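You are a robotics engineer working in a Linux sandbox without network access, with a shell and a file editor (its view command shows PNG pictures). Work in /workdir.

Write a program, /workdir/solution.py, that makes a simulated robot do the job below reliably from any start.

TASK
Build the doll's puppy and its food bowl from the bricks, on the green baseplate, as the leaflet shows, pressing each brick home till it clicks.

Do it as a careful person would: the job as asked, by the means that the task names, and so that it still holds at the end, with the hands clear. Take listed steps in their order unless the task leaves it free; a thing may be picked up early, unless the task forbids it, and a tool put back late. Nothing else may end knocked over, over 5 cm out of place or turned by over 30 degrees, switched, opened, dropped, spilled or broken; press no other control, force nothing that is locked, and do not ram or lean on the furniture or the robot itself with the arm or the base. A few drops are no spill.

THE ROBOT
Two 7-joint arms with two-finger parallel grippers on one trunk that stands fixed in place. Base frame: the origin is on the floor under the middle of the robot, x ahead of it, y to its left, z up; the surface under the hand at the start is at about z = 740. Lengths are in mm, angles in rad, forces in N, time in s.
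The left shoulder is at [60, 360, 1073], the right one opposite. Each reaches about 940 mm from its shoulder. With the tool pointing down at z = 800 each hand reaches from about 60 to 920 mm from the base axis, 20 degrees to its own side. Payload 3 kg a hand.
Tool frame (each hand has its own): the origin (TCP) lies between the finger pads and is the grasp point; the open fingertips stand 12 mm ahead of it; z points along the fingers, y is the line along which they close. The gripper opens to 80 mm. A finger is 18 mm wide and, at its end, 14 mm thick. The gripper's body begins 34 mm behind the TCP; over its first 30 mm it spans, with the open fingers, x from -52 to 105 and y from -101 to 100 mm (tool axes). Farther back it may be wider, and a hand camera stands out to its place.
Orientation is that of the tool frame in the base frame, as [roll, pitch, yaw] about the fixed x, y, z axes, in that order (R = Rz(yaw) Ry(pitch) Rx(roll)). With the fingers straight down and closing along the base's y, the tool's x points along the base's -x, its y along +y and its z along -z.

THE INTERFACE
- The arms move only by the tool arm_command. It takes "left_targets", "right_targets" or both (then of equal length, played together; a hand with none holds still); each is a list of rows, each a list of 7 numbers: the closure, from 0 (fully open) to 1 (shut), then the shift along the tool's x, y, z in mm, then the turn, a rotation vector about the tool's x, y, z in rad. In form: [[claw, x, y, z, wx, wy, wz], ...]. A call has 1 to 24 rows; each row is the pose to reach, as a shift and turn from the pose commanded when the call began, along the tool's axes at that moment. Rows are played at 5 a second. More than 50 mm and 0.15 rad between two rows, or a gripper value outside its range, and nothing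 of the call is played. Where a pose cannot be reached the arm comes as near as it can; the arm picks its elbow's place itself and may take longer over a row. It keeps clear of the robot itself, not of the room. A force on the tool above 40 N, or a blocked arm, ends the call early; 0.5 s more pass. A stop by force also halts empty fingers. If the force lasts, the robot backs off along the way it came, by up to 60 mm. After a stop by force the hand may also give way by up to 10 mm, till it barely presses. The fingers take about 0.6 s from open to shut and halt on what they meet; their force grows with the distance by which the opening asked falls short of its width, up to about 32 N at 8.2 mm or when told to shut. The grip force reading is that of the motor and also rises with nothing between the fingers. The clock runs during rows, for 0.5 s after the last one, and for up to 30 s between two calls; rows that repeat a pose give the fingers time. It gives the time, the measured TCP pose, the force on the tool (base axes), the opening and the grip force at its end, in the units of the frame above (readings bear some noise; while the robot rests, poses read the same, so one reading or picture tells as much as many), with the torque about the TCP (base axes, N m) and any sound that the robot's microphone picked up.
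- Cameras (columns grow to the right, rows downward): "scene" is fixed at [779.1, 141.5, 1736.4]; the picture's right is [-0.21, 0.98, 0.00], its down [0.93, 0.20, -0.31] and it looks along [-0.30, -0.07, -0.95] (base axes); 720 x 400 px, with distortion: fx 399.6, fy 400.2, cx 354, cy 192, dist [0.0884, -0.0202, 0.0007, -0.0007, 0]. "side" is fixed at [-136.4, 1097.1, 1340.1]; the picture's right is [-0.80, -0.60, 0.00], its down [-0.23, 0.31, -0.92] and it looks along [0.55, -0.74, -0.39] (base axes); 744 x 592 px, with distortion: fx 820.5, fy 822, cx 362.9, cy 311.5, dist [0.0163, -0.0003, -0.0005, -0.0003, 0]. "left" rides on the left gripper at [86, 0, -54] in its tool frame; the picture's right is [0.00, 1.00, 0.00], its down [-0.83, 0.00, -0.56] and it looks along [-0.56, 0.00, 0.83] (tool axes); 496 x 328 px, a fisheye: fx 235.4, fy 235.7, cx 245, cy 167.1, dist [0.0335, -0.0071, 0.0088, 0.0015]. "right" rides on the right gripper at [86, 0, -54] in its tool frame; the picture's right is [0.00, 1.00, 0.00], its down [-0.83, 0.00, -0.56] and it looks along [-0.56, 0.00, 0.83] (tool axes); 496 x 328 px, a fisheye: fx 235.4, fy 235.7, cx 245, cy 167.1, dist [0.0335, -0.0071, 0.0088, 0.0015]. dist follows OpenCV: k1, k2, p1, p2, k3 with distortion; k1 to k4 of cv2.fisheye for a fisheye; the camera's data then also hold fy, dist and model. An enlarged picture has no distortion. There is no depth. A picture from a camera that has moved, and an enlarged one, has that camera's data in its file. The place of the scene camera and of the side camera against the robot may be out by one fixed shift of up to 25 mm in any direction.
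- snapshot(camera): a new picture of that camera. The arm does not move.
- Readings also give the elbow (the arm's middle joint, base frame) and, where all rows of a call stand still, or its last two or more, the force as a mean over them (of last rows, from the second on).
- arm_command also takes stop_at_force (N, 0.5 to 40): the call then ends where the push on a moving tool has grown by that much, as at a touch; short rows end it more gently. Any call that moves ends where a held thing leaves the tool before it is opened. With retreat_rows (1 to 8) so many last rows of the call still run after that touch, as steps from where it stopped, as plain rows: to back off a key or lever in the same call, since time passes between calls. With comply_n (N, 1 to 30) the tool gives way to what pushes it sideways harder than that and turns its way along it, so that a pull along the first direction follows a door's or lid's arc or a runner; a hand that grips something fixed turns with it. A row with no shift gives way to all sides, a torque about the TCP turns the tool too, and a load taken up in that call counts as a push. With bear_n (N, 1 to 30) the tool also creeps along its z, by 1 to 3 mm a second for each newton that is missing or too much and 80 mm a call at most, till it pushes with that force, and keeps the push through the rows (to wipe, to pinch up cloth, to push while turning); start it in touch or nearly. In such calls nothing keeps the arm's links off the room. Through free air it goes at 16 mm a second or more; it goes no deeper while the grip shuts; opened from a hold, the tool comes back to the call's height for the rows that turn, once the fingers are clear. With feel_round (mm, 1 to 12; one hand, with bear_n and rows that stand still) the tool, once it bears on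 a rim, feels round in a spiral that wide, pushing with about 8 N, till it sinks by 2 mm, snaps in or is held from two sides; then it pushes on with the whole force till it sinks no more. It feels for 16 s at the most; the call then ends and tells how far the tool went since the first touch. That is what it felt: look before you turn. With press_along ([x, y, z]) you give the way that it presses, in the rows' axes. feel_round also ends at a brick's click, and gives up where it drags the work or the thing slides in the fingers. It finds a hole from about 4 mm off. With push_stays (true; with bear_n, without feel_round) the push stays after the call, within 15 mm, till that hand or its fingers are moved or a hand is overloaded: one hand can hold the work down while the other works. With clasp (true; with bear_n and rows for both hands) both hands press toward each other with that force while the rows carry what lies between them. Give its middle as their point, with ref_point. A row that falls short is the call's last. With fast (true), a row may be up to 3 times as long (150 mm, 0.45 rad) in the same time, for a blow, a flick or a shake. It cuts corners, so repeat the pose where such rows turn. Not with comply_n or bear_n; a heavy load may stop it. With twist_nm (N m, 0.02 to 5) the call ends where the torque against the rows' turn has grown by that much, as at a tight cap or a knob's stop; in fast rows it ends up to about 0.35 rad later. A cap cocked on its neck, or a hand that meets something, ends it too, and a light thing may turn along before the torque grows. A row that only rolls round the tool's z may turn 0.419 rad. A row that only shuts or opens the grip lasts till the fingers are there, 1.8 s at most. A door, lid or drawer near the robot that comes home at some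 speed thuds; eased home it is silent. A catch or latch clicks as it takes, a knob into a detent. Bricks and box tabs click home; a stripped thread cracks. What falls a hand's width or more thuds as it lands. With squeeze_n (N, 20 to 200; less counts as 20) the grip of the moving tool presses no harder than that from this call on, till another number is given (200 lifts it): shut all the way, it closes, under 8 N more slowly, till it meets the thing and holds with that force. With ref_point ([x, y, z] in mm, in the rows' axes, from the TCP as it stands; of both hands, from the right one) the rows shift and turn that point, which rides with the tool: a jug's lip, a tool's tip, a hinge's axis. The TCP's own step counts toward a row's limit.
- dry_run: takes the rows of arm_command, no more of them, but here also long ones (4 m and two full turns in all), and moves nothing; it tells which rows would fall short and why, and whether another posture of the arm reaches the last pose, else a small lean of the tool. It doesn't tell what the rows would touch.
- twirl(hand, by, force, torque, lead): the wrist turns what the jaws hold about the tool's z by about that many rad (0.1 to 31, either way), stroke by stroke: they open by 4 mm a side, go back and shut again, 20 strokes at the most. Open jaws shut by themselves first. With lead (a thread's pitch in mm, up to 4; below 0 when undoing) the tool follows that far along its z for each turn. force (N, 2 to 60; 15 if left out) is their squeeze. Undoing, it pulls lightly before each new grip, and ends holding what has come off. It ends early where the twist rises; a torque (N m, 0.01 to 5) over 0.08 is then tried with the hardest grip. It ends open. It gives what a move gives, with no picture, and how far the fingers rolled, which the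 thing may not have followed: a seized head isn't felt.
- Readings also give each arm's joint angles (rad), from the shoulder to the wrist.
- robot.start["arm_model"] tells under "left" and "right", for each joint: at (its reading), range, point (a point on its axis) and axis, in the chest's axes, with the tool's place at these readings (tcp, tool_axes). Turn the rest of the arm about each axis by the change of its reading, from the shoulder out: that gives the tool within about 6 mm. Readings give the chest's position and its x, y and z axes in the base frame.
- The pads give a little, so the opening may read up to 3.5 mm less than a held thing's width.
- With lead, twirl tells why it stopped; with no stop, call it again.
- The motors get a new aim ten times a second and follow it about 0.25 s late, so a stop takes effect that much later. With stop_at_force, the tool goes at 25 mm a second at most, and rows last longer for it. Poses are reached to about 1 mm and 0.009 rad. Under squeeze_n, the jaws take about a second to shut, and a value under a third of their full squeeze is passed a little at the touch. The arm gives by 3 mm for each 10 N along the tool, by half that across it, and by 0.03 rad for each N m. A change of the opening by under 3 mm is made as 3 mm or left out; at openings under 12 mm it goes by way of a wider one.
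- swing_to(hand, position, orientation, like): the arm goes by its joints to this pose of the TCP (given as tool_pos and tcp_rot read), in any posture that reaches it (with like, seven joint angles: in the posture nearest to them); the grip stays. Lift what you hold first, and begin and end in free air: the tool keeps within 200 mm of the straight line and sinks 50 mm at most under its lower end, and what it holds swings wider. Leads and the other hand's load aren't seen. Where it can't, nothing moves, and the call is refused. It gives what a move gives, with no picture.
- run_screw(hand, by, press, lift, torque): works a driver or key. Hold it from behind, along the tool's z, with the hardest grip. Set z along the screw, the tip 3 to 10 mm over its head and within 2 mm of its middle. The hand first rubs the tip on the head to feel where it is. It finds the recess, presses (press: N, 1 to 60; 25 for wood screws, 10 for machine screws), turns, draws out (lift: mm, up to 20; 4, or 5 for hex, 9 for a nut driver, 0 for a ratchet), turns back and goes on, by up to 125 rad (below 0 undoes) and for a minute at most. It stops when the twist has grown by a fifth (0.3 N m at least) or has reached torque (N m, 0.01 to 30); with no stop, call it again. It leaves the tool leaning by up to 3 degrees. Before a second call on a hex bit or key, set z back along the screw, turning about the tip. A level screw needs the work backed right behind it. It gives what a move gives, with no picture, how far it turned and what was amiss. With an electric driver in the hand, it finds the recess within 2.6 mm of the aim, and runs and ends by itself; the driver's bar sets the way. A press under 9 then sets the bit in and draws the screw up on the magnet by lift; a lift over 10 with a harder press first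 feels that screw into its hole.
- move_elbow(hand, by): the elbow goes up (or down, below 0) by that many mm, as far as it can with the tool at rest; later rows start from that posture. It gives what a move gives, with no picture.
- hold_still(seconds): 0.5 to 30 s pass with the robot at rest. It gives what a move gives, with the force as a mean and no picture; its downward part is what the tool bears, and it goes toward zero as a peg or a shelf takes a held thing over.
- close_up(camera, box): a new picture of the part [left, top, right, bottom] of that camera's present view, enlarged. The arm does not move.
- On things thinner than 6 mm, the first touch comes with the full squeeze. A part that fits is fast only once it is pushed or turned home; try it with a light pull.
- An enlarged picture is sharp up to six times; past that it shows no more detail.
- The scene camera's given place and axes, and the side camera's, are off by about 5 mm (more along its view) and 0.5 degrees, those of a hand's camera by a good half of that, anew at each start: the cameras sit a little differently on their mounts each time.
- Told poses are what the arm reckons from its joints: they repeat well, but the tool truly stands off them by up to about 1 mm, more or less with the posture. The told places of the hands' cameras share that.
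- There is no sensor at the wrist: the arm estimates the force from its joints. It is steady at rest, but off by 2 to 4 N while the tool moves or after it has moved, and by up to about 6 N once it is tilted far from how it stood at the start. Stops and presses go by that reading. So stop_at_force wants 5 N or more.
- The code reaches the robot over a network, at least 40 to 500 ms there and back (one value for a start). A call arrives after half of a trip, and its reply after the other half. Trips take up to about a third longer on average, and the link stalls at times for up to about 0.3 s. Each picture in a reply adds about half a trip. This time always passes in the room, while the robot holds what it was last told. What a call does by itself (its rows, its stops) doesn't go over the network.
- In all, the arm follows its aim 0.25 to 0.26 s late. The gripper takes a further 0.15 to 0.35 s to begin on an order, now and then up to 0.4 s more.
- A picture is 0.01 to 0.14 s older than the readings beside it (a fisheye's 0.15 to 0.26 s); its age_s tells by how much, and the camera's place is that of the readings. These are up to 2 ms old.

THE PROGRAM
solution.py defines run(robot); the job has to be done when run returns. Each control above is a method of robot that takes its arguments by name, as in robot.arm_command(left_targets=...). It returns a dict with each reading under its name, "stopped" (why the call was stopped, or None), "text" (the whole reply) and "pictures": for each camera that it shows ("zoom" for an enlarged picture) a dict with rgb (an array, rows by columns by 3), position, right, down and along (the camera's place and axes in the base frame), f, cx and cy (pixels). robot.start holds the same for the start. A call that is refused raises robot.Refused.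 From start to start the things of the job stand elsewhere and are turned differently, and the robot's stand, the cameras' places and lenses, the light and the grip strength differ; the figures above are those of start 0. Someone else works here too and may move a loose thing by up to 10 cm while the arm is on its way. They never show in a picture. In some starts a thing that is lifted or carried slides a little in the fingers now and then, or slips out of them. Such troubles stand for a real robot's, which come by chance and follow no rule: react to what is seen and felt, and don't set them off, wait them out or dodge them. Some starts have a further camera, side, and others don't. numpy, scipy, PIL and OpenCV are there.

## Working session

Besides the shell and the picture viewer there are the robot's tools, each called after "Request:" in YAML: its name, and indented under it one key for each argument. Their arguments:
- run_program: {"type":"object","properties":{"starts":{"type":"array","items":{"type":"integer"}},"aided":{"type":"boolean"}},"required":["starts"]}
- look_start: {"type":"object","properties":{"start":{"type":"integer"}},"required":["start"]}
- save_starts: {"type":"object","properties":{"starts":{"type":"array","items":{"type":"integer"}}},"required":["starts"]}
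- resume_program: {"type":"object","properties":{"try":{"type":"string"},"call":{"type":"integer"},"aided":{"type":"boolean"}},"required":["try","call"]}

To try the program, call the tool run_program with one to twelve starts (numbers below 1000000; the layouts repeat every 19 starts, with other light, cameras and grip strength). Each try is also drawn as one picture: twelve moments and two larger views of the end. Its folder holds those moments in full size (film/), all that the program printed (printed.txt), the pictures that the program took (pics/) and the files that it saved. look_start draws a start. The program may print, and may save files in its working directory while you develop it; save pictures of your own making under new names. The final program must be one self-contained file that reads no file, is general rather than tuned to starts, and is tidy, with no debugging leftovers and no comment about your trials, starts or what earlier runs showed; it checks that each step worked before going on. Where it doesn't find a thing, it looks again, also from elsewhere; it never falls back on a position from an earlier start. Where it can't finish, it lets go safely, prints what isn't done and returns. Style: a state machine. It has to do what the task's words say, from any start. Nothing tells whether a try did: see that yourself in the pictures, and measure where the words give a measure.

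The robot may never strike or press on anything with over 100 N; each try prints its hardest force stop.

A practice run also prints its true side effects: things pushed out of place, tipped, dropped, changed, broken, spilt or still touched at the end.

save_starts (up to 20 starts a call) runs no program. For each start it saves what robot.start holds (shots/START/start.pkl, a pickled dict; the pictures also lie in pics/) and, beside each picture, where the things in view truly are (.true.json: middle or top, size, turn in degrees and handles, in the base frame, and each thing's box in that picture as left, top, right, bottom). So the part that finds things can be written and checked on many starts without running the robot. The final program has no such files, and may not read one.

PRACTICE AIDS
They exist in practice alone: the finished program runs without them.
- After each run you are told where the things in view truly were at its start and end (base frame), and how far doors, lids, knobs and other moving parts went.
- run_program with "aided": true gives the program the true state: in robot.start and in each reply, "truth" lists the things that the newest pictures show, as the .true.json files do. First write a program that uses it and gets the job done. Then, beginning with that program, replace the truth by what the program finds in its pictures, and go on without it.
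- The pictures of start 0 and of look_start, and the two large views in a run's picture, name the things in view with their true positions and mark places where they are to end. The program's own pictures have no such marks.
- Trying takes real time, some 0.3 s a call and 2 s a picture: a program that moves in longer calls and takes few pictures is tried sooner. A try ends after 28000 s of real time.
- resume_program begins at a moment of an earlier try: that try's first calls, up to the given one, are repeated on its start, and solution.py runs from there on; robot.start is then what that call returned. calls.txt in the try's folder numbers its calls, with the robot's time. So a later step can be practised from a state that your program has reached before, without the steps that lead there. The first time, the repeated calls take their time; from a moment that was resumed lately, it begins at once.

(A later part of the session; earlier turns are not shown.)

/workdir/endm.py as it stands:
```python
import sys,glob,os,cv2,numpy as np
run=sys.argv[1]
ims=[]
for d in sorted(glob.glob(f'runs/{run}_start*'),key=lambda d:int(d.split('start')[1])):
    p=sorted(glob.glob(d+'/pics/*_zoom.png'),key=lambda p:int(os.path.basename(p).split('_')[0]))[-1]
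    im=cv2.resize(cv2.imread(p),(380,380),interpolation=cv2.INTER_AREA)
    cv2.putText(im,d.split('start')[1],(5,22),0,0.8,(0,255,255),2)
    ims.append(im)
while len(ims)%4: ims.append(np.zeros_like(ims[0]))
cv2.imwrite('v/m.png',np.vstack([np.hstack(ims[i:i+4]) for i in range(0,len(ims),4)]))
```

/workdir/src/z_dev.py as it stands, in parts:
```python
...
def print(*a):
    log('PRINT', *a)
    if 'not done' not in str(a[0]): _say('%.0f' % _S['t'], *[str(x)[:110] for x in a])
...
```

```bash
cd /workdir && cat src/d_arm.py && cat probe_head.py xp.py xm.py
```

```text
# ---------------------------------------------------------------- the arms

UPPER_ARM, FOREARM, WRIST_BEHIND, WRIST_ASIDE = 326.5, 392.5, 207.0, 88.0
LEAST_BEND = -0.24
ROLL_MIDDLE, ROLL_SPAN = 0.785, 2.865
ROWS_PER_CALL, ROW_SHIFT, ROW_TURN, FINEST_TURN = 24, 42.0, 0.13, 0.0055
RESTING_JOINTS = [-0.41, -0.63, 0.0, 2.69, 0.0, 1.09, -0.41]
OUTWARD_YIELD = 0.12   # mm away from the shoulder for each mm that the arm gives under a push


class Trouble(Exception):
    """A step did not work out."""


def camera_pose(picture):
    left, _, right = np.linalg.svd(np.stack([picture["right"], picture["down"], picture["along"]], 1))
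    pose = shift(*picture["position"])
    pose[:3, :3] = left @ right
    return pose


class Hand:
    """One arm with its gripper and its camera; pose is where the tool is, aim where it was sent."""

    def __init__(self, robot, side, heard):
        self.robot, self.side, self.heard = robot, side, heard
        self.sign = 1 if side == "left" else -1
        self.shoulder = np.array([60.0, 360.0 * self.sign, 1073.0])
        self.rest = shift(380, 500 * self.sign, 1060) @ FINGERS_DOWN
        self.opening = WIDEST
        self.note(robot.start)
        self.aim = self.pose
        self.lens = robot.start["pictures"][side]
        self.mount = inverse(self.pose) @ camera_pose(self.lens)

    def note(self, reply):
        self.pose = shift(*reply[self.side + "_tool_pos"])
        self.pose[:3, :3] = Rotation.from_euler("xyz", reply[self.side + "_tcp_rot"]).as_matrix()
        self.width = reply[self.side + "_width"]
        self.push = reply[self.side + "_wrist_force"][2]
        self.elbow_drift = abs(reply[self.side + "_joint angles"][2])
        self.listen(reply)

    def listen(self, reply):
        sounds = " ".join(line for line in reply["text"].splitlines() if line.startswith("heard"))
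        self.heard.update({sound: sounds.count(sound) for sound in ("click", "pop")})

    @property
    def holding(self):
        return self.opening == 0 and self.width > 3

    def azimuth(self, point):
        return np.arctan2(point[1] - self.shoulder[1], point[0] - self.shoulder[0])

    def roll(self, pose):
        """How far the last joint stands from the middle of its range in a pose."""
        x, y, _ = ((self.shoulder - pose[:3, 3]) * [1, 1, pose[2, 2] ** 4]) @ pose[:3, :3]
        return wrap(np.arctan2(y, x) + self.sign * ROLL_MIDDLE)

    def slack(self, pose):
        """How far a pose lies inside the arm's reach and the ranges of its wrist, in mm."""
        x, y, z = apply(inverse(pose), self.shoulder)
        aside, behind = np.hypot(x, y) - WRIST_ASIDE, -z - WRIST_BEHIND
        stretch = np.hypot(aside, behind)
        cosine = (stretch ** 2 + FOREARM ** 2 - UPPER_ARM ** 2) / (2 * stretch * FOREARM)
        bend = np.arctan2(aside, behind) - np.arccos(min(cosine, 1.0))
        return min(UPPER_ARM + FOREARM - stretch, stretch - 220, 200 * (bend - LEAST_BEND),
                   200 * (ROLL_SPAN - 0.15 - abs(self.roll(pose))))

    def side_lean(self, pose):
        """How far the tool leans out of the arm's own plane; the elbow has to swing out for that."""
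        return abs((turn(z=-self.azimuth(pose[:3, 3])) @ pose)[1, 2])

    def within_reach(self, pose):
        """The pose, drawn toward the arm's easy range as far as need be."""
        for _ in range(15):
            if self.slack(pose) < 20:
                pose = shift(*0.1 * ([480, 200 * self.sign] - pose[:2, 3])) @ pose
        return pose

    def line(self, start, end, stride=ROW_SHIFT):
        """Poses on a straight line, turning the way that keeps the last joint in its range."""
        a, b = start[:3, 3], end[:3, 3]
        swing = self.azimuth(b) - self.azimuth(a)
        spin = self.roll(end) - self.roll(start)
        spin += wrap(heading(end) - heading(start) - swing - spin)
        tilt = offset(turn(z=swing + spin) @ start, end)[3:]
        count = np.linalg.norm(b - a) / stride
        count = int(max(count, (abs(spin) + 1.5 * abs(swing) + np.linalg.norm(tilt)) / ROW_TURN)) + 1
        poses = []
        for part in np.arange(1, count + 1) / count:
            point = a + part * (b - a)
            pose = turn(z=self.azimuth(point) - self.azimuth(a) + part * spin) @ start @ turn(*(part * tilt))
            pose[:3, 3] = point
            poses.append(pose)
        return poses

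    def route(self, *stops, stride=ROW_SHIFT):
        """Poses through the given stops, with a short rest at each."""
        poses = []
        for start, end in zip((self.aim, *stops), stops):
            poses += self.line(start, end, stride) + [end]
        return poses

    def play(self, poses, **options):
        for first in range(0, len(poses), ROWS_PER_CALL):
            part = poses[first:first + ROWS_PER_CALL]
            rows = [[1 - self.opening / WIDEST, *map(float, offset(self.aim, pose))] for pose in part]
            reply = self.robot.arm_command(**{self.side + "_targets": rows}, **options)
            self.note(reply)
            self.aim = self.pose if reply["stopped"] else part[-1]
            if reply["stopped"]:
                raise Trouble(f"the {self.side} hand was {reply['stopped']}")

    def move(self, *stops, stride=ROW_SHIFT, **options):
        """Goes through free air and makes sure of having got to the last stop."""
        self.play(self.route(*stops, stride=stride), **options)
        if self.misses(stops[-1]):
            self.aim = self.pose
            self.raise_elbow()
            self.play(self.route(stops[-1]), stop_at_force=10)
        if self.misses(stops[-1]):
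            self.aim = self.pose
            raise Trouble(f"the {self.side} hand fell short")
        self.aim = moved(self.aim, offset(self.aim, self.pose) / 2)

    def misses(self, pose):
        return np.linalg.norm(offset(self.pose, pose) * [1, 1, 1, 100, 100, 100]) > 5

    def come_to_rest(self):
        self.note(self.robot.hold_still(seconds=0.5))
        self.aim = self.pose

    def raise_elbow(self):
        """Undoes the elbow's sideways drift, which would in time run the shoulder into its stop."""
        if self.elbow_drift > 0.45:
            self.note(self.robot.move_elbow(hand=self.side, by=200))
            self.aim = self.pose

    def untwist(self):
        """Brings the resting arm back into its natural posture, if there is a way."""
        self.raise_elbow()
        if self.elbow_drift > 0.5:
            angles = Rotation.from_matrix(self.rest[:3, :3]).as_euler("xyz")
            with suppress(self.robot.Refused):
                self.note(self.robot.swing_to(hand=self.side, position=self.rest[:3, 3].tolist(),
                                              orientation=angles.tolist(), like=RESTING_JOINTS))
            self.aim = self.pose

    def nudge(self, wanted):
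        """Corrects the aim by what the pose is off; turns finer than the arm's steps are left out."""
        error = offset(self.pose, wanted)
        error[3:] *= np.abs(error[3:]) > FINEST_TURN
        self.play([moved(self.aim, error)] * 2)

    def sink(self, depth, aside=(0.0, 0.0)):
        """Lowers the aim slowly; against something, the arm's give makes this a push."""
        self.play(self.route(shift(*aside, -depth) @ self.aim, stride=2.0))

    def bear_down(self, depth):
        """Pushes harder, or eases off, making up for the way the arm yields outward under load."""
        azimuth = self.azimuth(self.pose[:3, 3])
        self.sink(depth, -OUTWARD_YIELD * depth * np.array([np.cos(azimuth), np.sin(azimuth)]))

    def touch_down(self, pose, short=2.5, stride=ROW_SHIFT):
        """Goes slowly to a pose next to something, and is content with a touch that far short of it."""
        try:
            self.move(pose, stride=stride, stop_at_force=9)
        except Trouble:
            if np.linalg.norm(offset(self.pose, pose)[:3]) > short:
                raise

    def set_opening(self, opening):
        self.opening = float(np.clip(opening, 0, WIDEST))
        self.play([self.aim])

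    def fisheye_pixels(self, points):
        x, y, z = apply(inverse(self.pose @ self.mount), points).T
        aside = np.hypot(x, y) + 1e-9
        angle = np.arctan2(aside, z)
        bent = angle * (1 + sum(k * angle ** (2 * n) for n, k in enumerate(self.lens["dist"], 1)))
        return np.c_[self.lens["cx"] + self.lens["f"] * bent * x / aside,
                     self.lens["cy"] + self.lens["fy"] * bent * y / aside]

    def photograph(self, points, margin=0.0):
        """An enlarged picture that shows the points and a margin (mm) round them."""
        pixels = self.fisheye_pixels(points)
        distance = np.linalg.norm(np.mean(points, axis=0) - (self.pose @ self.mount)[:3, 3])
        border = margin * self.lens["f"] / distance
        size = np.array(self.lens["rgb"].shape[1::-1])
        low = np.clip(pixels.min(0) - border, 0, size - 30)
        high = np.clip(pixels.max(0) + border, low + 30, size)
        reply = self.robot.close_up(camera=self.side, box=[*map(float, low), *map(float, high)])
        self.listen(reply)
        picture = reply["pictures"]["zoom"]
        centre = picture["cx"], picture["cy"]
        return View(picture["rgb"], self.pose @ self.mount, picture["f"], centre, (self.pose, self.width))

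    def photograph_table(self, low, high):
        """A plan view of a rectangle of the table, from as many pictures as it takes to be sharp."""
        cuts = [np.linspace(a, b, int(np.ceil((b - a) / 270)) + 1) for a, b in zip(low, high)]
        views = []
        for xs, ys in product(*(list(zip(cut, cut[1:])) for cut in cuts)):
            tile = list(product(np.linspace(*xs, 3), np.linspace(*ys, 3), [TABLE]))
            views.append(self.photograph(np.array(tile), 6.0))
        return plan_view(views, low, high)

    def calibrate(self):
        """Corrects the camera's place on the hand by how it sees the finger pads."""
        sightings = []
        for opening in (WIDEST, WIDEST / 2):
            self.set_opening(opening)
            edges = pad_edges(self.width)
            sightings.append((self.photograph(apply(self.pose, edges.points), 14.0), edges))
        seen = search_pose(*sightings[-1], self.pose, [10, 10, 10, 0, 0, 0], 1.0)
        for window in (1.5, 0.6):
            seen = refine_pose(sightings, seen, self.pose, [5, 5, 5, 0.006, 0.006, 0.006], window)
        if min(support(view, edges, seen) for view, edges in sightings) < 0.45:
            return False
        self.mount = inverse(seen) @ self.pose @ self.mount
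        return True



def mk(robot, side='left'):
    h = Hand.__new__(Hand); h.robot, h.side, h.heard = robot, side, Counter()
    h.sign = 1 if side == 'left' else -1; h.shoulder = np.array([60.0, 360.0 * h.sign, 1073.0])
    h.note(robot.start); h.aim = h.pose; h.opening = h.width
    h.heard.clear()
    note = h.note
    def g(r):
        note(r); h.last = r
    h.note = g
    return h
def say(h, tag):
    r = h.last
    print(tag, r[h.side + '_tool_pos'], 'F', r[h.side + '_wrist_force'], 'T', r[h.side + '_torque'], 'w', h.width, *[l for l in r['text'].splitlines() if l.startswith('heard')])
def tamp(h, above, dx, dy, force, stroke=4.0, z=884.0, tag='', yielding=True):
    at = above @ shift(dx, dy, above[2, 3] - z)
    h.set_opening(0); h.move(raised(at, 14)); h.touch_down(raised(at, 2.0), stride=6); idle = h.push
    for _ in range(12):
        lack = force - (h.push - idle)
        if lack < 0: break
        n = sum(h.heard.values())
        (h.bear_down if yielding else h.sink)(min(stroke, 1 + lack / STIFFNESS))
        if sum(h.heard.values()) > n: say(h, tag + ' stroke')
    say(h, tag + ' end')
    h.move(raised(at, 14), stride=6); say(h, tag + ' up')
def run(robot):
    h = mk(robot); above = h.pose
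    base = level(701.3, 176.8, TABLE, np.radians(173.3))
    def at(u, v, top, yaw):
        return base @ shift(u, v, top + 12) @ turn(z=yaw) @ FINGERS_DOWN
    def best(u, v, top, yaws):
        return max((at(u, v, top, y) for y in yaws), key=h.slack)
    def go(tag, pose, force, stroke):
        up = raised(pose, 930 - pose[2, 3]); h.set_opening(0)
        h.move(raised(h.pose, 930 - h.pose[2, 3]), up)
        tamp(h, up, 0, 0, force, stroke, z=pose[2, 3], tag=tag)
    go('tail', best(-56, 0, 89.6 + STUD_HEIGHT, (0, np.pi)), 28, 4.0)
    go('nose', best(46, 0, 102.4, (0, np.pi)), 10, 1.5)
    print(dict(h.heard))
DEV['lines'] = 30
_B0 = Builder
def _mk(robot, built, clicks):
    robot.start = {**robot.start, 'pictures': {s: robot.snapshot(camera=s)['pictures'][s] for s in ('left', 'right')}}
    b = _S['b'] = _B0(robot); b.heard.clear(); b.heard['click'] = clicks
    b.table.built = PLAN[:built]; b.table.base = level(697, 178, TABLE, np.radians(173.2))
    return b
def _pfa(b, tool, studs, at_end, f=Builder.press_from_above):
    n = dict(b.heard); f(b, tool, studs, at_end)
    _say('%.0f' % _S['t'], _S['state'], PLAN.index(b.job.seat), n, '->', dict(b.heard), 'unfast', b.unfast)
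Builder.press_from_above = _pfa
DEV['make'] = lambda robot: _mk(robot, 20, 18)
MOST_MENDS = 1
```

```bash
cd /workdir && python3 endm.py 039
```

```text
(no output)
```

View /workdir/v/m.png

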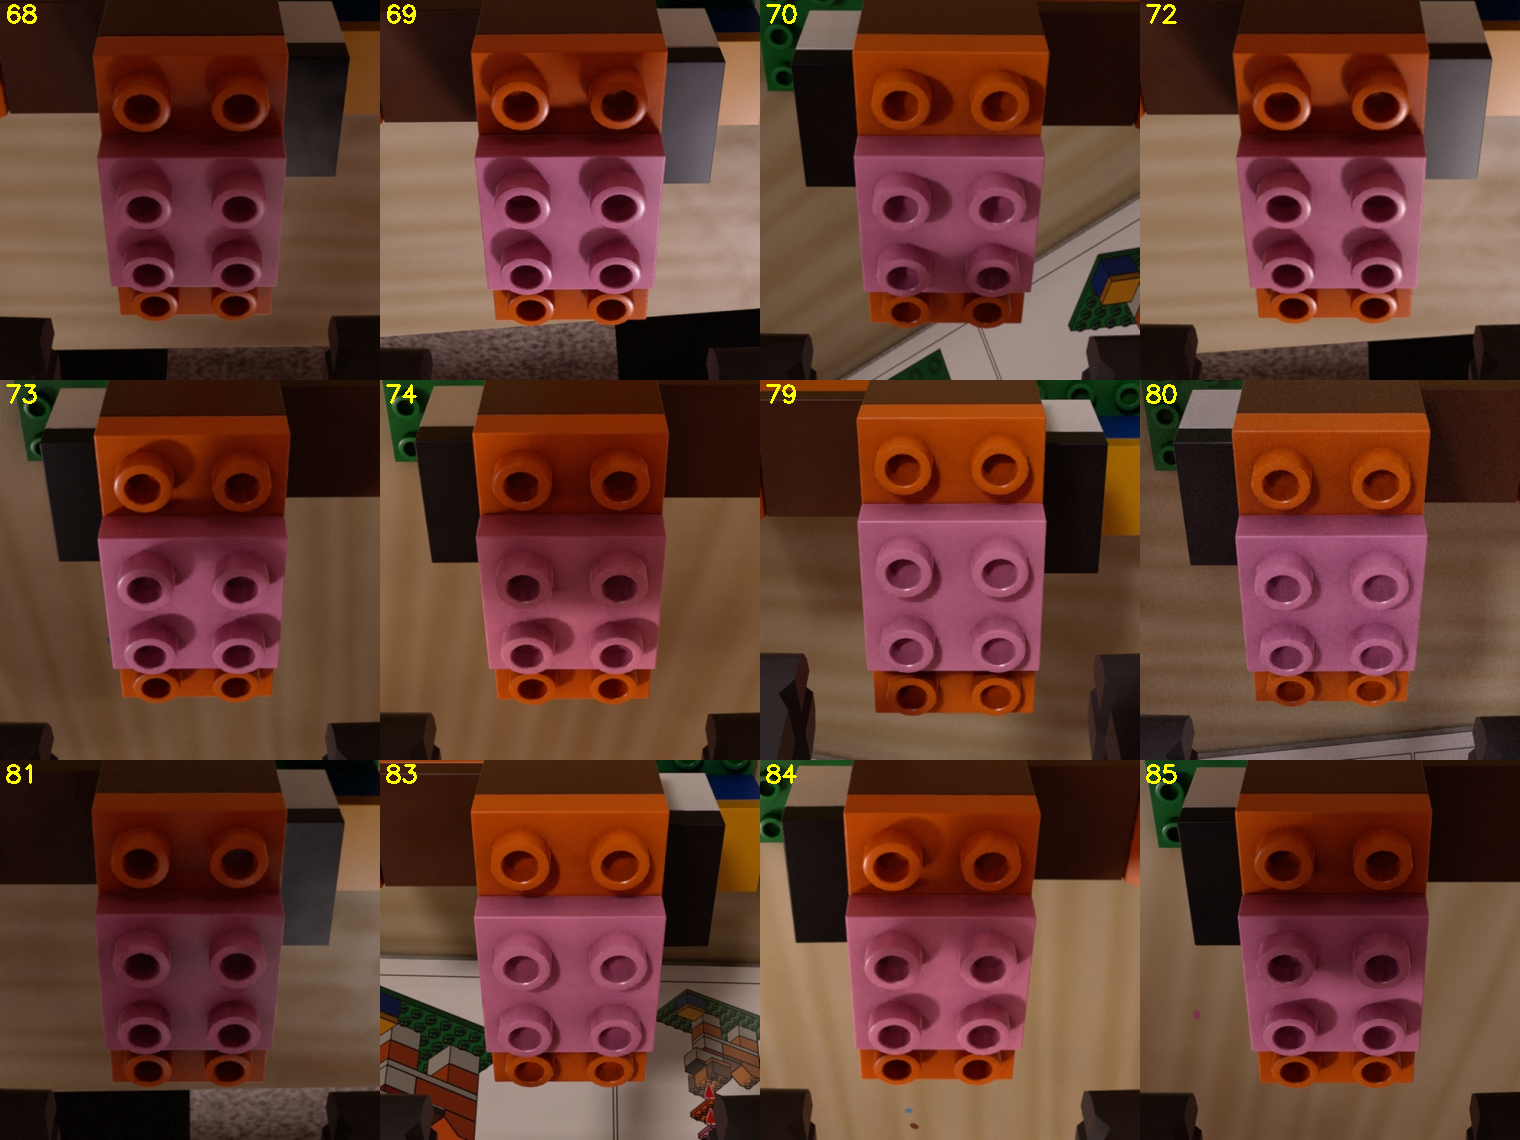

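```bash
cd /workdir && python3 - <<'E'
L=[l.split() for l in open('runs/039_start84/calls.txt')]
s='';
for i,l in enumerate(L):
    try: n=int(l[0])
    except: continue
    if n%50==0: s+='\n%4d '%n
    s+={'arm_command':'.','close_up':'C','hold_still':'H','move_elbow':'E','swing_to':'S'}.get(l[3],'?')
print(s)
E
ls runs/039_start84/pics | head -5; ls runs/039_start84/pics | wc -l; cat src/z_dev.py
```

```text
.C.C.C.C..CCCCCC.CCCCCC..CCCCCC.CCCCCC..C..C..CC.
  50 C.C.C......C....C..C.C..C..CC.C.C.C....C....C..C.C
 100 ..C...CC.C.C.C....C....C..C..C..C..CC.C.C.C.C....C
 150 ..C.C..C...CC.C.C.C.........C...C..C..E.C..C..CC.C
 200 .C.C.C...C..C.E.C..C..CC.C.C.......C....C..C..C..C
 250 ...EC......C..C...CC.C.C.C.....C.....C..C..C..C...
 300 CC.C.C.C.........C...C..C.C..C..CC.C.C.C.C....C..C
 350 ..EC..C...ECC.C.C.C.......C.....C..C...C..C..CC.C.
 400 C.C.....C...C..C..C..C...ECC.C.C.C..C...C..C.C..C.
 450 .HH..CCCC..C.C.C.EC..E.........E..C.C.C.EC..C..C..
 500 .CC.C.C.C......C...C..C.C..C...C....C..C..ECC.C.C.
 550 .....C....C...C...C.C...C.....C...C.C...C......C..
 600 C.C..C..CC.C.C......C...C..C..C..C..CC.C.C.C......
 650 ..C......C..C.C..C..CC.C.C.C.....C.....C..C.C..C..
 700 CC.C.C.........C.....C..C.........C..........C.C..
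 750 C..CC.C.C.C...C.....C..C........C........C.
000_left.json
000_left.png
000_right.json
000_right.png
000_scene.json
522


# ================================================================ DEV HOOKS
import time as _t, pickle as _pk, builtins as _b, traceback as _tb
np.set_printoptions(precision=2, suppress=True, linewidth=220)
_LOG = open('log.txt', 'w'); _STOCK = open('stock.txt', 'w'); _REC = []; _S = {'calls': 0, 't': 0, 'truth': None, 'state': '', 'b': None, 'T0': _t.time()}
def log(*a):
    if _S.get('sup'): a = (*a, 'pic', *_S.pop('sup'))
    _b.print('%6.1f' % _S['t'], *a, file=_LOG, flush=True)
def print(*a):
    log('PRINT', *a)
    if 'not done' not in str(a[0]): _say('%.0f' % _S['t'], *[str(x)[:110] for x in a])
def _say(*a):
    _S['said'] = _S.get('said', 0) + 1
    if _S['said'] <= DEV.get('lines', 8): _b.print(*a)
def _ps(p): return '[%.1f %.1f %.1f | %.1f]' % (*p[:3, 3], np.degrees(heading(p)))
def _wrap(cls, name, after):
    f = getattr(cls, name) if cls else globals()[name]
    def g(*a, **k):
        r = f(*a, **k); after(r, *a, **k); return r
    setattr(cls, name, g) if cls else globals().__setitem__(name, g)
class _Robot:
    def __init__(s, r): s.r = r; s.start = r.start; s.Refused = r.Refused
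    def __getattr__(s, name):
        f = getattr(s.r, name)
        def g(**k):
            _S['calls'] += 1; r = f(**k); _S['t'] = r.get('t', _S['t'])
            if 'left_tool_pos' in r: _S['last'] = r
            if r.get('truth'): _S['truth'] = r['truth']
            ex = [l for l in r['text'].split('\n') if 'heard' in l or 'stopped' in l or 'short' in l or 'bear' in l]
            if name == 'arm_command':
                side = 'left' if 'left_targets' in k else 'right'
                log('   cmd', side[0], len(k[side + '_targets']), {a: b for a, b in k.items() if 'targets' not in a} or '', r[side + '_tool_pos'], 'F', r[side + '_wrist_force'], 'w', r[side + '_width'], 'j', *np.round(r[side + '_joint angles'], 1), *ex)
            elif ex: log('   ', name, *ex)
            return r
        return g
def _err():
    b = _S['b']; h = b.job.hand.pose; F = level(*b.target[:3, 3], heading(h) + np.pi)
    e = offset(b.target, h @ b.held); M = F[:3, :3].T @ b.target[:3, :3]
    return np.r_[M @ e[:3], M @ e[3:] * 1e3]
_wrap(Hand, 'sink', lambda r, h, d, *a: _S['b'].held is not None and _S['state'] == 'press' and log('   SUNK %.1f' % d, _err(), 'clicks', max(0, _S['b'].joints - _S['b'].joints_before), 'F', h.push, 'gap %.1f' % _S['b'].gap()))
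_wrap(Builder, 'align', lambda r, b: log('   ALIGNED', PLAN.index(b.job.seat), _err()))
def _photo(v, h, *a):
    b = _S['b']; n = len(_REC); v.n = n
    _REC.append(dict(n=n, state=_S['state'], jpg=cv2.imencode('.jpg', v.rgb, [1, 93])[1], pose=v.pose, f=v.focal, c=v.centre, tool=h.pose, w=h.width, side=h.side,
                     held=b.held, taken=b.taken, kind=b.job and KINDS.index(b.job.piece.kind), seat=b.job and b.job.seat and PLAN.index(b.job.seat), hold=b.job and b.job.grip.hold, target=b.target, base=b.table.base, built=[PLAN.index(s) for s in b.table.built], fits=[], loose=[(KINDS.index(p.kind), p.pose) for p in b.table.loose], tag=_S.get('tag')))
_wrap(Hand, 'photograph', _photo)
def _sup(r, v, e, p):
    if hasattr(v, 'n'): _REC[v.n]['fits'].append((r, v.project(apply(p, e.points)).astype(np.float16), p))
    if hasattr(v, 'n') and _S['state'] != 'reach': _S.setdefault('sup', []).append('%d:%.2f' % (v.n, r))
_wrap(None, 'balanced_support', _sup)
_wrap(Builder, 'look_at_piece', lambda r, b, h, p: log('   seen pic', len(_REC) - 1, r[1].kind.name, '%.2f' % r[1].score, _ps(r[1].pose), 'expected', _ps(p.pose)))
_wrap(Builder, 'sight', lambda r, b, **k: log('   sight err', _err(), 'held', offset(inverse(b.job.grip.hold), b.held) * [1, 1, 1, 1e3, 1e3, 1e3], 'gap %.1f' % b.gap(), 'seat', offset(b.table.base @ b.job.seat.pose, b.target) * [1, 1, 1, 1e3, 1e3, 1e3]))
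_wrap(Builder, 'grasp', lambda r, b: b.held is not None and log('   TAKEN', offset(np.eye(4), b.taken @ b.job.grip.hold) * [1, 1, 1, 1e3, 1e3, 1e3], 'z %.2f' % ((b.job.hand.pose @ b.taken)[2, 3] - TABLE)))
def _seeload(b, v, f=Builder.see_load):
    t = b.taken
    try: return f(b, v)
    finally:
        if b.taken is not t: log('   SLID', offset(np.eye(4), b.taken @ inverse(t)) * [1, 1, 1, 1e3, 1e3, 1e3], 'w', b.job.hand.width)
Builder.see_load = _seeload
_wrap(Hand, 'calibrate', lambda r, h: log('   calibrated', r, h.mount[:3, 3]))
def _stock(r, t, scans):
    log('   stock', None if t.base is None else _ps(t.base), 'missing', [k.name for k in t.missing()], len(t.loose))
    _b.print(*['%s %s %.2f' % (p.kind.name, _ps(p.pose), p.score) for p in t.loose], '', sep='\n', file=_STOCK, flush=True)
_wrap(Table, 'take_stock', _stock)
def _tilt(p): return np.degrees(np.arccos(np.clip(p[2, 2], -1, 1)))
def _stray(p, views, kind, place, known, build):
    m = 'HUNT %s at %s pics %d.. -> %s' % (kind.name, place[:2].round(), views[0].n, p and '%s tilt %.0f score %.2f' % (_ps(p.pose), _tilt(p.pose), p.score))
    log('  ', m); _say('%.0f' % _S['t'], m)
    _REC[views[0].n]['hunt'] = (KINDS.index(kind), place, [((KINDS + [BASEPLATE]).index(k.kind), k.pose) for k in known], p and p.pose, len(views), _S['truth'])
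_wrap(None, 'find_stray', _stray)
_wrap(Table, 'locate_baseplate', lambda r, t, scans: (log('   base', t.base is not None and _ps(t.base)), _S.setdefault('scans', []).append([(cv2.imencode('.jpg', p.rgb, [1, 95])[1], p.pose, p.focal, p.centre, p.gripper) for p, l in scans])))
def _job(j, t):
    if j and j.piece.astray: log('   RESCUE tilt %.0f -> %.0f lean %.0f/%.0f side %.2f share %.2f shove %d' % (_tilt(j.source), _tilt(j.spot), 180 - _tilt(j.tool), 180 - _tilt(j.spot @ j.grip.hold), j.hand.side_lean(j.tool), pad_share(j.piece.kind.shape, j.grip.hold, 0), j.sliding))
    if j: log('   JOB', j.hand.side, j.piece.kind.name, _ps(j.source @ j.grip.hold), 'seat', j.seat and PLAN.index(j.seat), 'spot', j.spot is not None and _ps(j.spot), 'cost %.0f grip %.0f w %.0f open %.0f slack %.0f' % (j.cost, j.grip.cost, j.grip.width, j.opening, j.hand.slack(j.source @ j.grip.hold)))
_wrap(Table, 'next_job', _job)
import io as _io, zlib as _zl, base64 as _b64
_NAMED = [*PLAN, *KINDS, BASEPLATE, *[k.shape for k in KINDS]]; _BIG = {}; _STATES = {}
class _P(_pk.Pickler):
    def persistent_id(s, o):
        if isinstance(o, type) and globals().get(o.__name__) is o and o.__module__ == __name__: return ('g', o.__name__)
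        if isinstance(o, State): return ('r', 1)
        if isinstance(o, (Seat, Kind, Shape)): return ('n', [x is o for x in _NAMED].index(True))
        if isinstance(o, _Robot): return ('r', 0)
        if isinstance(o, View): return ('r', 1)
        if isinstance(o, np.ndarray) and o.size > 3000: _BIG[id(o)] = o; return ('b', id(o))
class _U(_pk.Unpickler):
    def persistent_load(s, p): return {'g': globals(), 'n': _NAMED, 'r': [s.robot, None], 'b': s.big}[p[0]][p[1]]
def _state(name):
    f = getattr(Builder, name)
    def g(b):
        _S['state'] = name; _S['b'] = b; log(name.upper(), '(real %.0f call %d)' % (_t.time() - _S['T0'], _S['calls']))
        buf = _io.BytesIO(); _P(buf).dump(b); _STATES[_S['calls'], name] = buf.getvalue()
        if name == 'choose' and len(b.table.built) >= DEV.get('stop', 99) or b.detours > DEV.get('troubles', 99) and name != 'finish': return State.FINISH
        try: return f(b)
        except Exception as e:
            if not isinstance(e, Trouble): log(_tb.format_exc()); _say('EXC', _tb.format_exc()[-200:])
            raise
    setattr(Builder, name, g)
DEV = {}
#EXPERIMENT
for _s in State:
    if _s is not State.DONE: _state(_s.name.lower())
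def run(robot):
    try:
        if 'resume' in DEV:
            _S['calls'], name, blob, big = _pk.loads(_zl.decompress(_b64.b64decode(DEV['resume'])))
            u = _U(_io.BytesIO(blob)); u.robot = _Robot(robot); u.big = big; b = _S['b'] = u.load(); b.detours = 0
            DEV.get('patch', id)(b); b.state = State[DEV.get('state', name).upper()]; b.run()
        else: DEV.get('make', Builder)(_Robot(robot)).run()
    except Exception:
        log(_tb.format_exc()); _b.print(_tb.format_exc()[-900:])
    finally:
        _pk.dump(dict(rec=_REC, scans=_S.get('scans')), open('rec.pkl', 'wb'))
        _pk.dump((_STATES, _BIG), open('states.pkl', 'wb'))
        _b.print('built', len(_S['b'].table.built), 'troubles', _S['b'].detours, 'real %.0f' % (_t.time() - _S['T0']))
```

```bash
cd /workdir && cat src/a_model.py
```

```text
"""Builds the doll's puppy and its food bowl from bricks on the green baseplate.

The hand cameras find the pieces by colour and by fitting the edges of their
known shapes.  Every piece is picked, lined up with its seat in one picture that
shows both, pressed until it clicks and then looked at again.  Lengths are in mm,
angles in rad, and a pose is a 4 x 4 matrix in the robot's base frame.
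"""
from collections import Counter
from contextlib import suppress
from dataclasses import dataclass, field
from enum import Enum, auto
from itertools import chain, islice, product

import cv2
import numpy as np
from scipy import ndimage
from scipy.spatial import cKDTree
from scipy.spatial.transform import Rotation

# ---------------------------------------------------------------- geometry

QUARTER = np.pi / 2
FINGERS_DOWN = np.diag([-1.0, 1.0, -1.0, 1.0])


def shift(x=0.0, y=0.0, z=0.0):
    pose = np.eye(4)
    pose[:3, 3] = x, y, z
    return pose


def turn(x=0.0, y=0.0, z=0.0):
    pose = np.eye(4)
    pose[:3, :3] = cv2.Rodrigues(np.array([x, y, z], float))[0]
    return pose


def level(x, y, z, yaw):
    return shift(x, y, z) @ turn(z=yaw)


def inverse(pose):
    back = np.eye(4)
    back[:3, :3] = pose[:3, :3].T
    back[:3, 3] = -pose[:3, :3].T @ pose[:3, 3]
    return back


def apply(pose, points):
    return np.asarray(points, float) @ pose[:3, :3].T + pose[:3, 3]


def offset(start, end):
    """Shift and rotation vector from one pose to another, in the first one's axes."""
    step = inverse(start) @ end
    return np.r_[step[:3, 3], Rotation.from_matrix(step[:3, :3]).as_rotvec()]


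def moved(pose, step):
    return pose @ shift(*step[:3]) @ turn(*step[3:])


def raised(pose, height):
    return shift(z=height) @ pose


def heading(pose):
    """The turn about the vertical of a piece, or of a tool that points down."""
    return np.arctan2(-pose[0, 1], pose[1, 1])


def levelled(pose, z):
    return level(*pose[:2, 3], z, heading(pose))


def wrap(angle, period=2 * np.pi):
    return (angle + period / 2) % period - period / 2


def apart(a, b):
    """Horizontal distance between two poses."""
    return float(np.hypot(*(a[:2, 3] - b[:2, 3])))


def block(x, y, z):
    """The bounding planes (normal, distance) of a box with the given ranges."""
    return np.array([[-1, 0, 0, -x[0]], [1, 0, 0, x[1]], [0, -1, 0, -y[0]],
                     [0, 1, 0, y[1]], [0, 0, -1, -z[0]], [0, 0, 1, z[1]]], float)


@dataclass
class Edges:
    """Edge samples of a rigid body, in its own frame."""
    points: np.ndarray
    directions: np.ndarray
    on_stud: np.ndarray

    @classmethod
    def along(cls, lines, spacing):
        points, directions = [], []
        for a, b in np.asarray(lines, float):
            length = np.linalg.norm(b - a)
            count = max(2, int(length / spacing))
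            points.append(a + np.outer((np.arange(count) + 0.7) / (count + 0.4), b - a))
            directions.append(np.tile((b - a) / length, (count, 1)))
        return cls(np.vstack(points), np.vstack(directions), np.zeros(sum(map(len, points)), bool))

    @classmethod
    def rings(cls, centres, z, radii):
        angle = np.arange(12) * np.pi / 6 + 0.13
        ring = np.c_[np.cos(angle), np.sin(angle), 0 * angle]
        points = np.reshape([ring * radius + [x, y, z] for x, y in centres for radius in radii], (-1, 3))
        directions = np.tile(ring[:, [1, 0, 2]] * [-1, 1, 0], (len(radii) * len(centres), 1))
        return cls(points, directions, np.ones(len(points), bool))

    @classmethod
    def joined(cls, parts):
        return cls(*(np.concatenate([getattr(part, name) for part in parts])
                     for name in ("points", "directions", "on_stud")))

    def __len__(self):
        return len(self.points)

    def __getitem__(self, pick):
        return Edges(self.points[pick], self.directions[pick], self.on_stud[pick])

    def placed(self, pose):
        return Edges(apply(pose, self.points), self.directions @ pose[:3, :3].T, self.on_stud)


# ---------------------------------------------------------------- the bricks and the leaflet's plan

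PITCH, BRICK, PLATE = 16.0, 19.2, 6.4
STUD_HEIGHT, STUD_RADII, TUBE_RADII, PIN_RADII = 4.3, (4.62, 2.88), (6.5, 5.0), (3.0,)
PLAY, BEVEL, WALL, SLOPE_LIP = 0.1, 0.17, 2.8, 7.1
TABLE = 740.0


def stud_grid(long, wide):
    return (np.array(list(product(range(long), range(wide)))) - [(long - 1) / 2, (wide - 1) / 2]) * PITCH


def ring_of(corners):
    """The lines that join corners to a closed ring."""
    return list(zip(corners, corners[1:] + corners[:1]))


class Shape:
    """A piece's body, studs and edges; the origin is the middle of its underside."""

    def __init__(self, long, wide, height, form="studded"):
        self.half = np.array([long, wide]) * PITCH / 2 - PLAY
        self.height, self.area, self.sloped = height, long * wide * PITCH ** 2, form == "sloped"
        self.period = 2 * np.pi if self.sloped else QUARTER if long == wide else np.pi
        (a, b), low, high = self.half - BEVEL, BEVEL, height - BEVEL
        grid = stud_grid(long, wide)
        count = wide * {"studded": long, "sloped": 1, "smooth": 0}[form]
        self.studs = grid[:count]
        self.crown = self.studs.mean(0) if count else np.zeros(2)
        self.top = height + (STUD_HEIGHT if count else 0.0)
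        self.planes = block((-a, a), (-b, b), (low, high))
        profile = [(-a, low), (a, low), (a, high), (-a, high)]
        if self.sloped:
            profile[2:3] = [(a, SLOPE_LIP), (0, high)]
            normal = np.array([high - SLOPE_LIP, 0, a]) / np.hypot(high - SLOPE_LIP, a)
            self.planes = np.vstack([self.planes, np.r_[normal, normal[2] * high]])
        lines = [((x, -b, z), (x, b, z)) for x, z in profile]
        lines += [line for y in (-b, b) for line in ring_of([(x, y, z) for x, z in profile])]
        rims = Edges.rings(self.studs, self.top, STUD_RADII)
        self.edges = Edges.joined([Edges.along(lines, 1.5), rims])
        self.absent_studs = Edges.rings(grid[count:], height + STUD_HEIGHT, STUD_RADII)
        hollow = ring_of([(x * (a - WALL), y * (b - WALL), 0) for x, y in ((1, 1), (1, -1), (-1, -1), (-1, 1))])
        tubes = Edges.rings(stud_grid(long - 1, max(wide - 1, 1)), 0, TUBE_RADII if wide > 1 else PIN_RADII)
        self.underside = Edges.joined([Edges.along(hollow, 1.5), tubes])
        self.middle = np.array([0, 0, height / 2])
        self.hull = np.vstack([np.reshape(lines, (-1, 3)), rims.points])
        self.surface = np.vstack([Edges.along(lines, 4.0).points, np.reshape(lines, (-1, 3)),
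                                  rims.points[::3], [(0, 0, height)]])

    def edges_facing(self, eye):
        """The edges, with the studs only for an eye above them and the hollow only for one below."""
        if eye[2] > self.top:
            return self.edges
        return Edges.joined([self.edges[~self.edges.on_stud]] + [self.underside] * int(eye[2] < 0))


@dataclass(frozen=True, eq=False)
class Kind:
    name: str
    colour: str
    shape: Shape


SQUARE_BRICK, SQUARE_PLATE = Shape(2, 2, BRICK), Shape(2, 2, PLATE)
SQUARE_TILE = Shape(2, 2, PLATE, "smooth")
BASEPLATE = Kind("green baseplate", "green", Shape(10, 6, PLATE))
WHITE_2X2 = Kind("white 2x2 brick", "white", SQUARE_BRICK)
WHITE_2X3 = Kind("white 2x3 brick", "white", Shape(3, 2, BRICK))
WHITE_2X6 = Kind("white 2x6 plate", "white", Shape(6, 2, PLATE))
ORANGE_2X2 = Kind("orange 2x2 brick", "orange", SQUARE_BRICK)
ORANGE_2X4 = Kind("orange 2x4 brick", "orange", Shape(4, 2, BRICK))
ORANGE_PLATE = Kind("orange 2x4 plate", "orange", Shape(4, 2, PLATE))
ORANGE_SLOPE = Kind("orange sloped brick", "orange", Shape(2, 2, BRICK, "sloped"))
BLUE_2X2 = Kind("blue 2x2 brick", "blue", SQUARE_BRICK)
YELLOW_TILE = Kind("yellow 2x2 tile", "yellow", SQUARE_TILE)
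BROWN_TILE = Kind("brown 2x2 tile", "brown", SQUARE_TILE)
BROWN_1X2 = Kind("brown 1x2 brick", "brown", Shape(2, 1, BRICK))
BLACK_TILE = Kind("black 1x2 tile", "black", Shape(2, 1, PLATE, "smooth"))
RED_PLATE = Kind("red 2x2 plate", "red", SQUARE_PLATE)
PINK_PLATE = Kind("pink 2x2 plate", "pink", SQUARE_PLATE)


@dataclass(frozen=True, eq=False)
class Seat:
    """Where a piece belongs on the baseplate; its height is counted in plates, and so many studs hold it."""
    step: int
    kind: Kind
    x: float
    y: float
    plates: int
    studs: int = 4
    crosswise: bool = False
    overhanging: bool = False

    @property
    def pose(self):
        return level(self.x, self.y, self.plates * PLATE, QUARTER * self.crosswise)


# The puppy looks along the baseplate's +x, with the bowl at its right.
PLAN = [
    Seat(2, WHITE_2X2, -48, 0, 1), Seat(2, WHITE_2X2, 16, 0, 1),
    Seat(3, ORANGE_2X2, -48, 0, 4), Seat(3, ORANGE_2X2, 16, 0, 4),
    Seat(4, BLUE_2X2, 64, -32, 1), Seat(4, YELLOW_TILE, 64, -32, 4),
    Seat(5, WHITE_2X6, -16, 0, 7, studs=8),
    Seat(6, ORANGE_2X4, -32, 0, 8, studs=8), Seat(6, WHITE_2X2, 16, 0, 8),
    Seat(7, BROWN_TILE, -16, 0, 11), Seat(7, RED_PLATE, 16, 0, 11),
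    Seat(7, ORANGE_SLOPE, -48, 0, 11),
    Seat(8, WHITE_2X3, 24, 0, 12),
    Seat(9, ORANGE_PLATE, 16, 0, 15, crosswise=True),
    Seat(9, BLACK_TILE, 40, 0, 15, studs=2, crosswise=True, overhanging=True),
    Seat(10, ORANGE_2X2, 16, 0, 16),
    Seat(10, BROWN_1X2, 16, 24, 16, studs=2, overhanging=True),
    Seat(10, BROWN_1X2, 16, -24, 16, studs=2, overhanging=True),
    Seat(11, ORANGE_PLATE, 16, 0, 19, studs=8, crosswise=True), Seat(11, PINK_PLATE, 16, 0, 20),
]
KINDS = list(dict.fromkeys(seat.kind for seat in PLAN))


@dataclass(eq=False)
class Piece:
    kind: Kind
    pose: np.ndarray
    score: float = 1.0

    @property
    def body(self):
        return self.kind.shape, self.pose

    @property
    def astray(self):
        """Whether it does anything but stand upright on the table."""
        return not np.allclose(self.pose[2], [0, 0, 1, TABLE])

    def like_poses(self):
        """All upright poses in which the piece looks the same."""
        angles = [0] if self.astray else np.arange(0, 6, self.kind.shape.period)
        return [self.pose @ turn(z=angle) for angle in angles]

    def pose_like(self, other):
        return min(self.like_poses(), key=lambda pose: abs(wrap(heading(pose) - heading(other))))


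# ---------------------------------------------------------------- the gripper, in its tool frame

TIP, FINGER_HALF, WIDEST = 12.0, 9.4, 80.0
# Boxes, each given by its x, y and z ranges; a finger's y counts from its pad.
FINGER = [((-FINGER_HALF, FINGER_HALF), (0, 14.5), (-7, TIP)), ((-10, 10), (8, 18), (-13, -5)),
          ((-10, 10), (8, 21), (-13, -9)), ((-10.5, 10.5), (12, 24), (-17, -13)),
          ((-10.5, 10.5), (12, 26.5), (-35, -17))]
PALM = ((-22, 22), (-101, 101), (-66, -34))
HOUSING = [((-30, 30), (-101, 101), (-112, -66)), ((-55, 0), (-15, 15), (-112, -45)),
           ((0, 106), (-18, 18), (-112, -50)), ((-48, 48), (-92, 48), (-170, -110)),
           ((-75, 75), (-75, 75), (-260, -150))]


def finger_blocks(opening):
    near = [(x, (opening / 2 + y[0], opening / 2 + y[1]), z) for x, y, z in FINGER]
    return near + [(x, (-y[1], -y[0]), z) for x, y, z in near]


def pad_edges(opening):
    """The edges of the black finger pads that a hand's camera sees."""
    lines = np.array([[(8.6, 9.5, 9.0), (9.6, 9.0, -6.7)], [(8.6, 3.0, 9.0), (8.6, 12.0, 9.0)],
                      [(9.6, 3.0, -6.7), (9.6, 9.0, -6.7)], [(-7.5, 2.0, -6.7), (-7.5, 7.9, -6.7)],
                      [(9.6, 7.9, -6.7), (-7.5, 7.9, -6.7)]]) + [0, opening / 2, 0]
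    return Edges.along([*lines, *(lines * [1, -1, 1])], 0.6)
```

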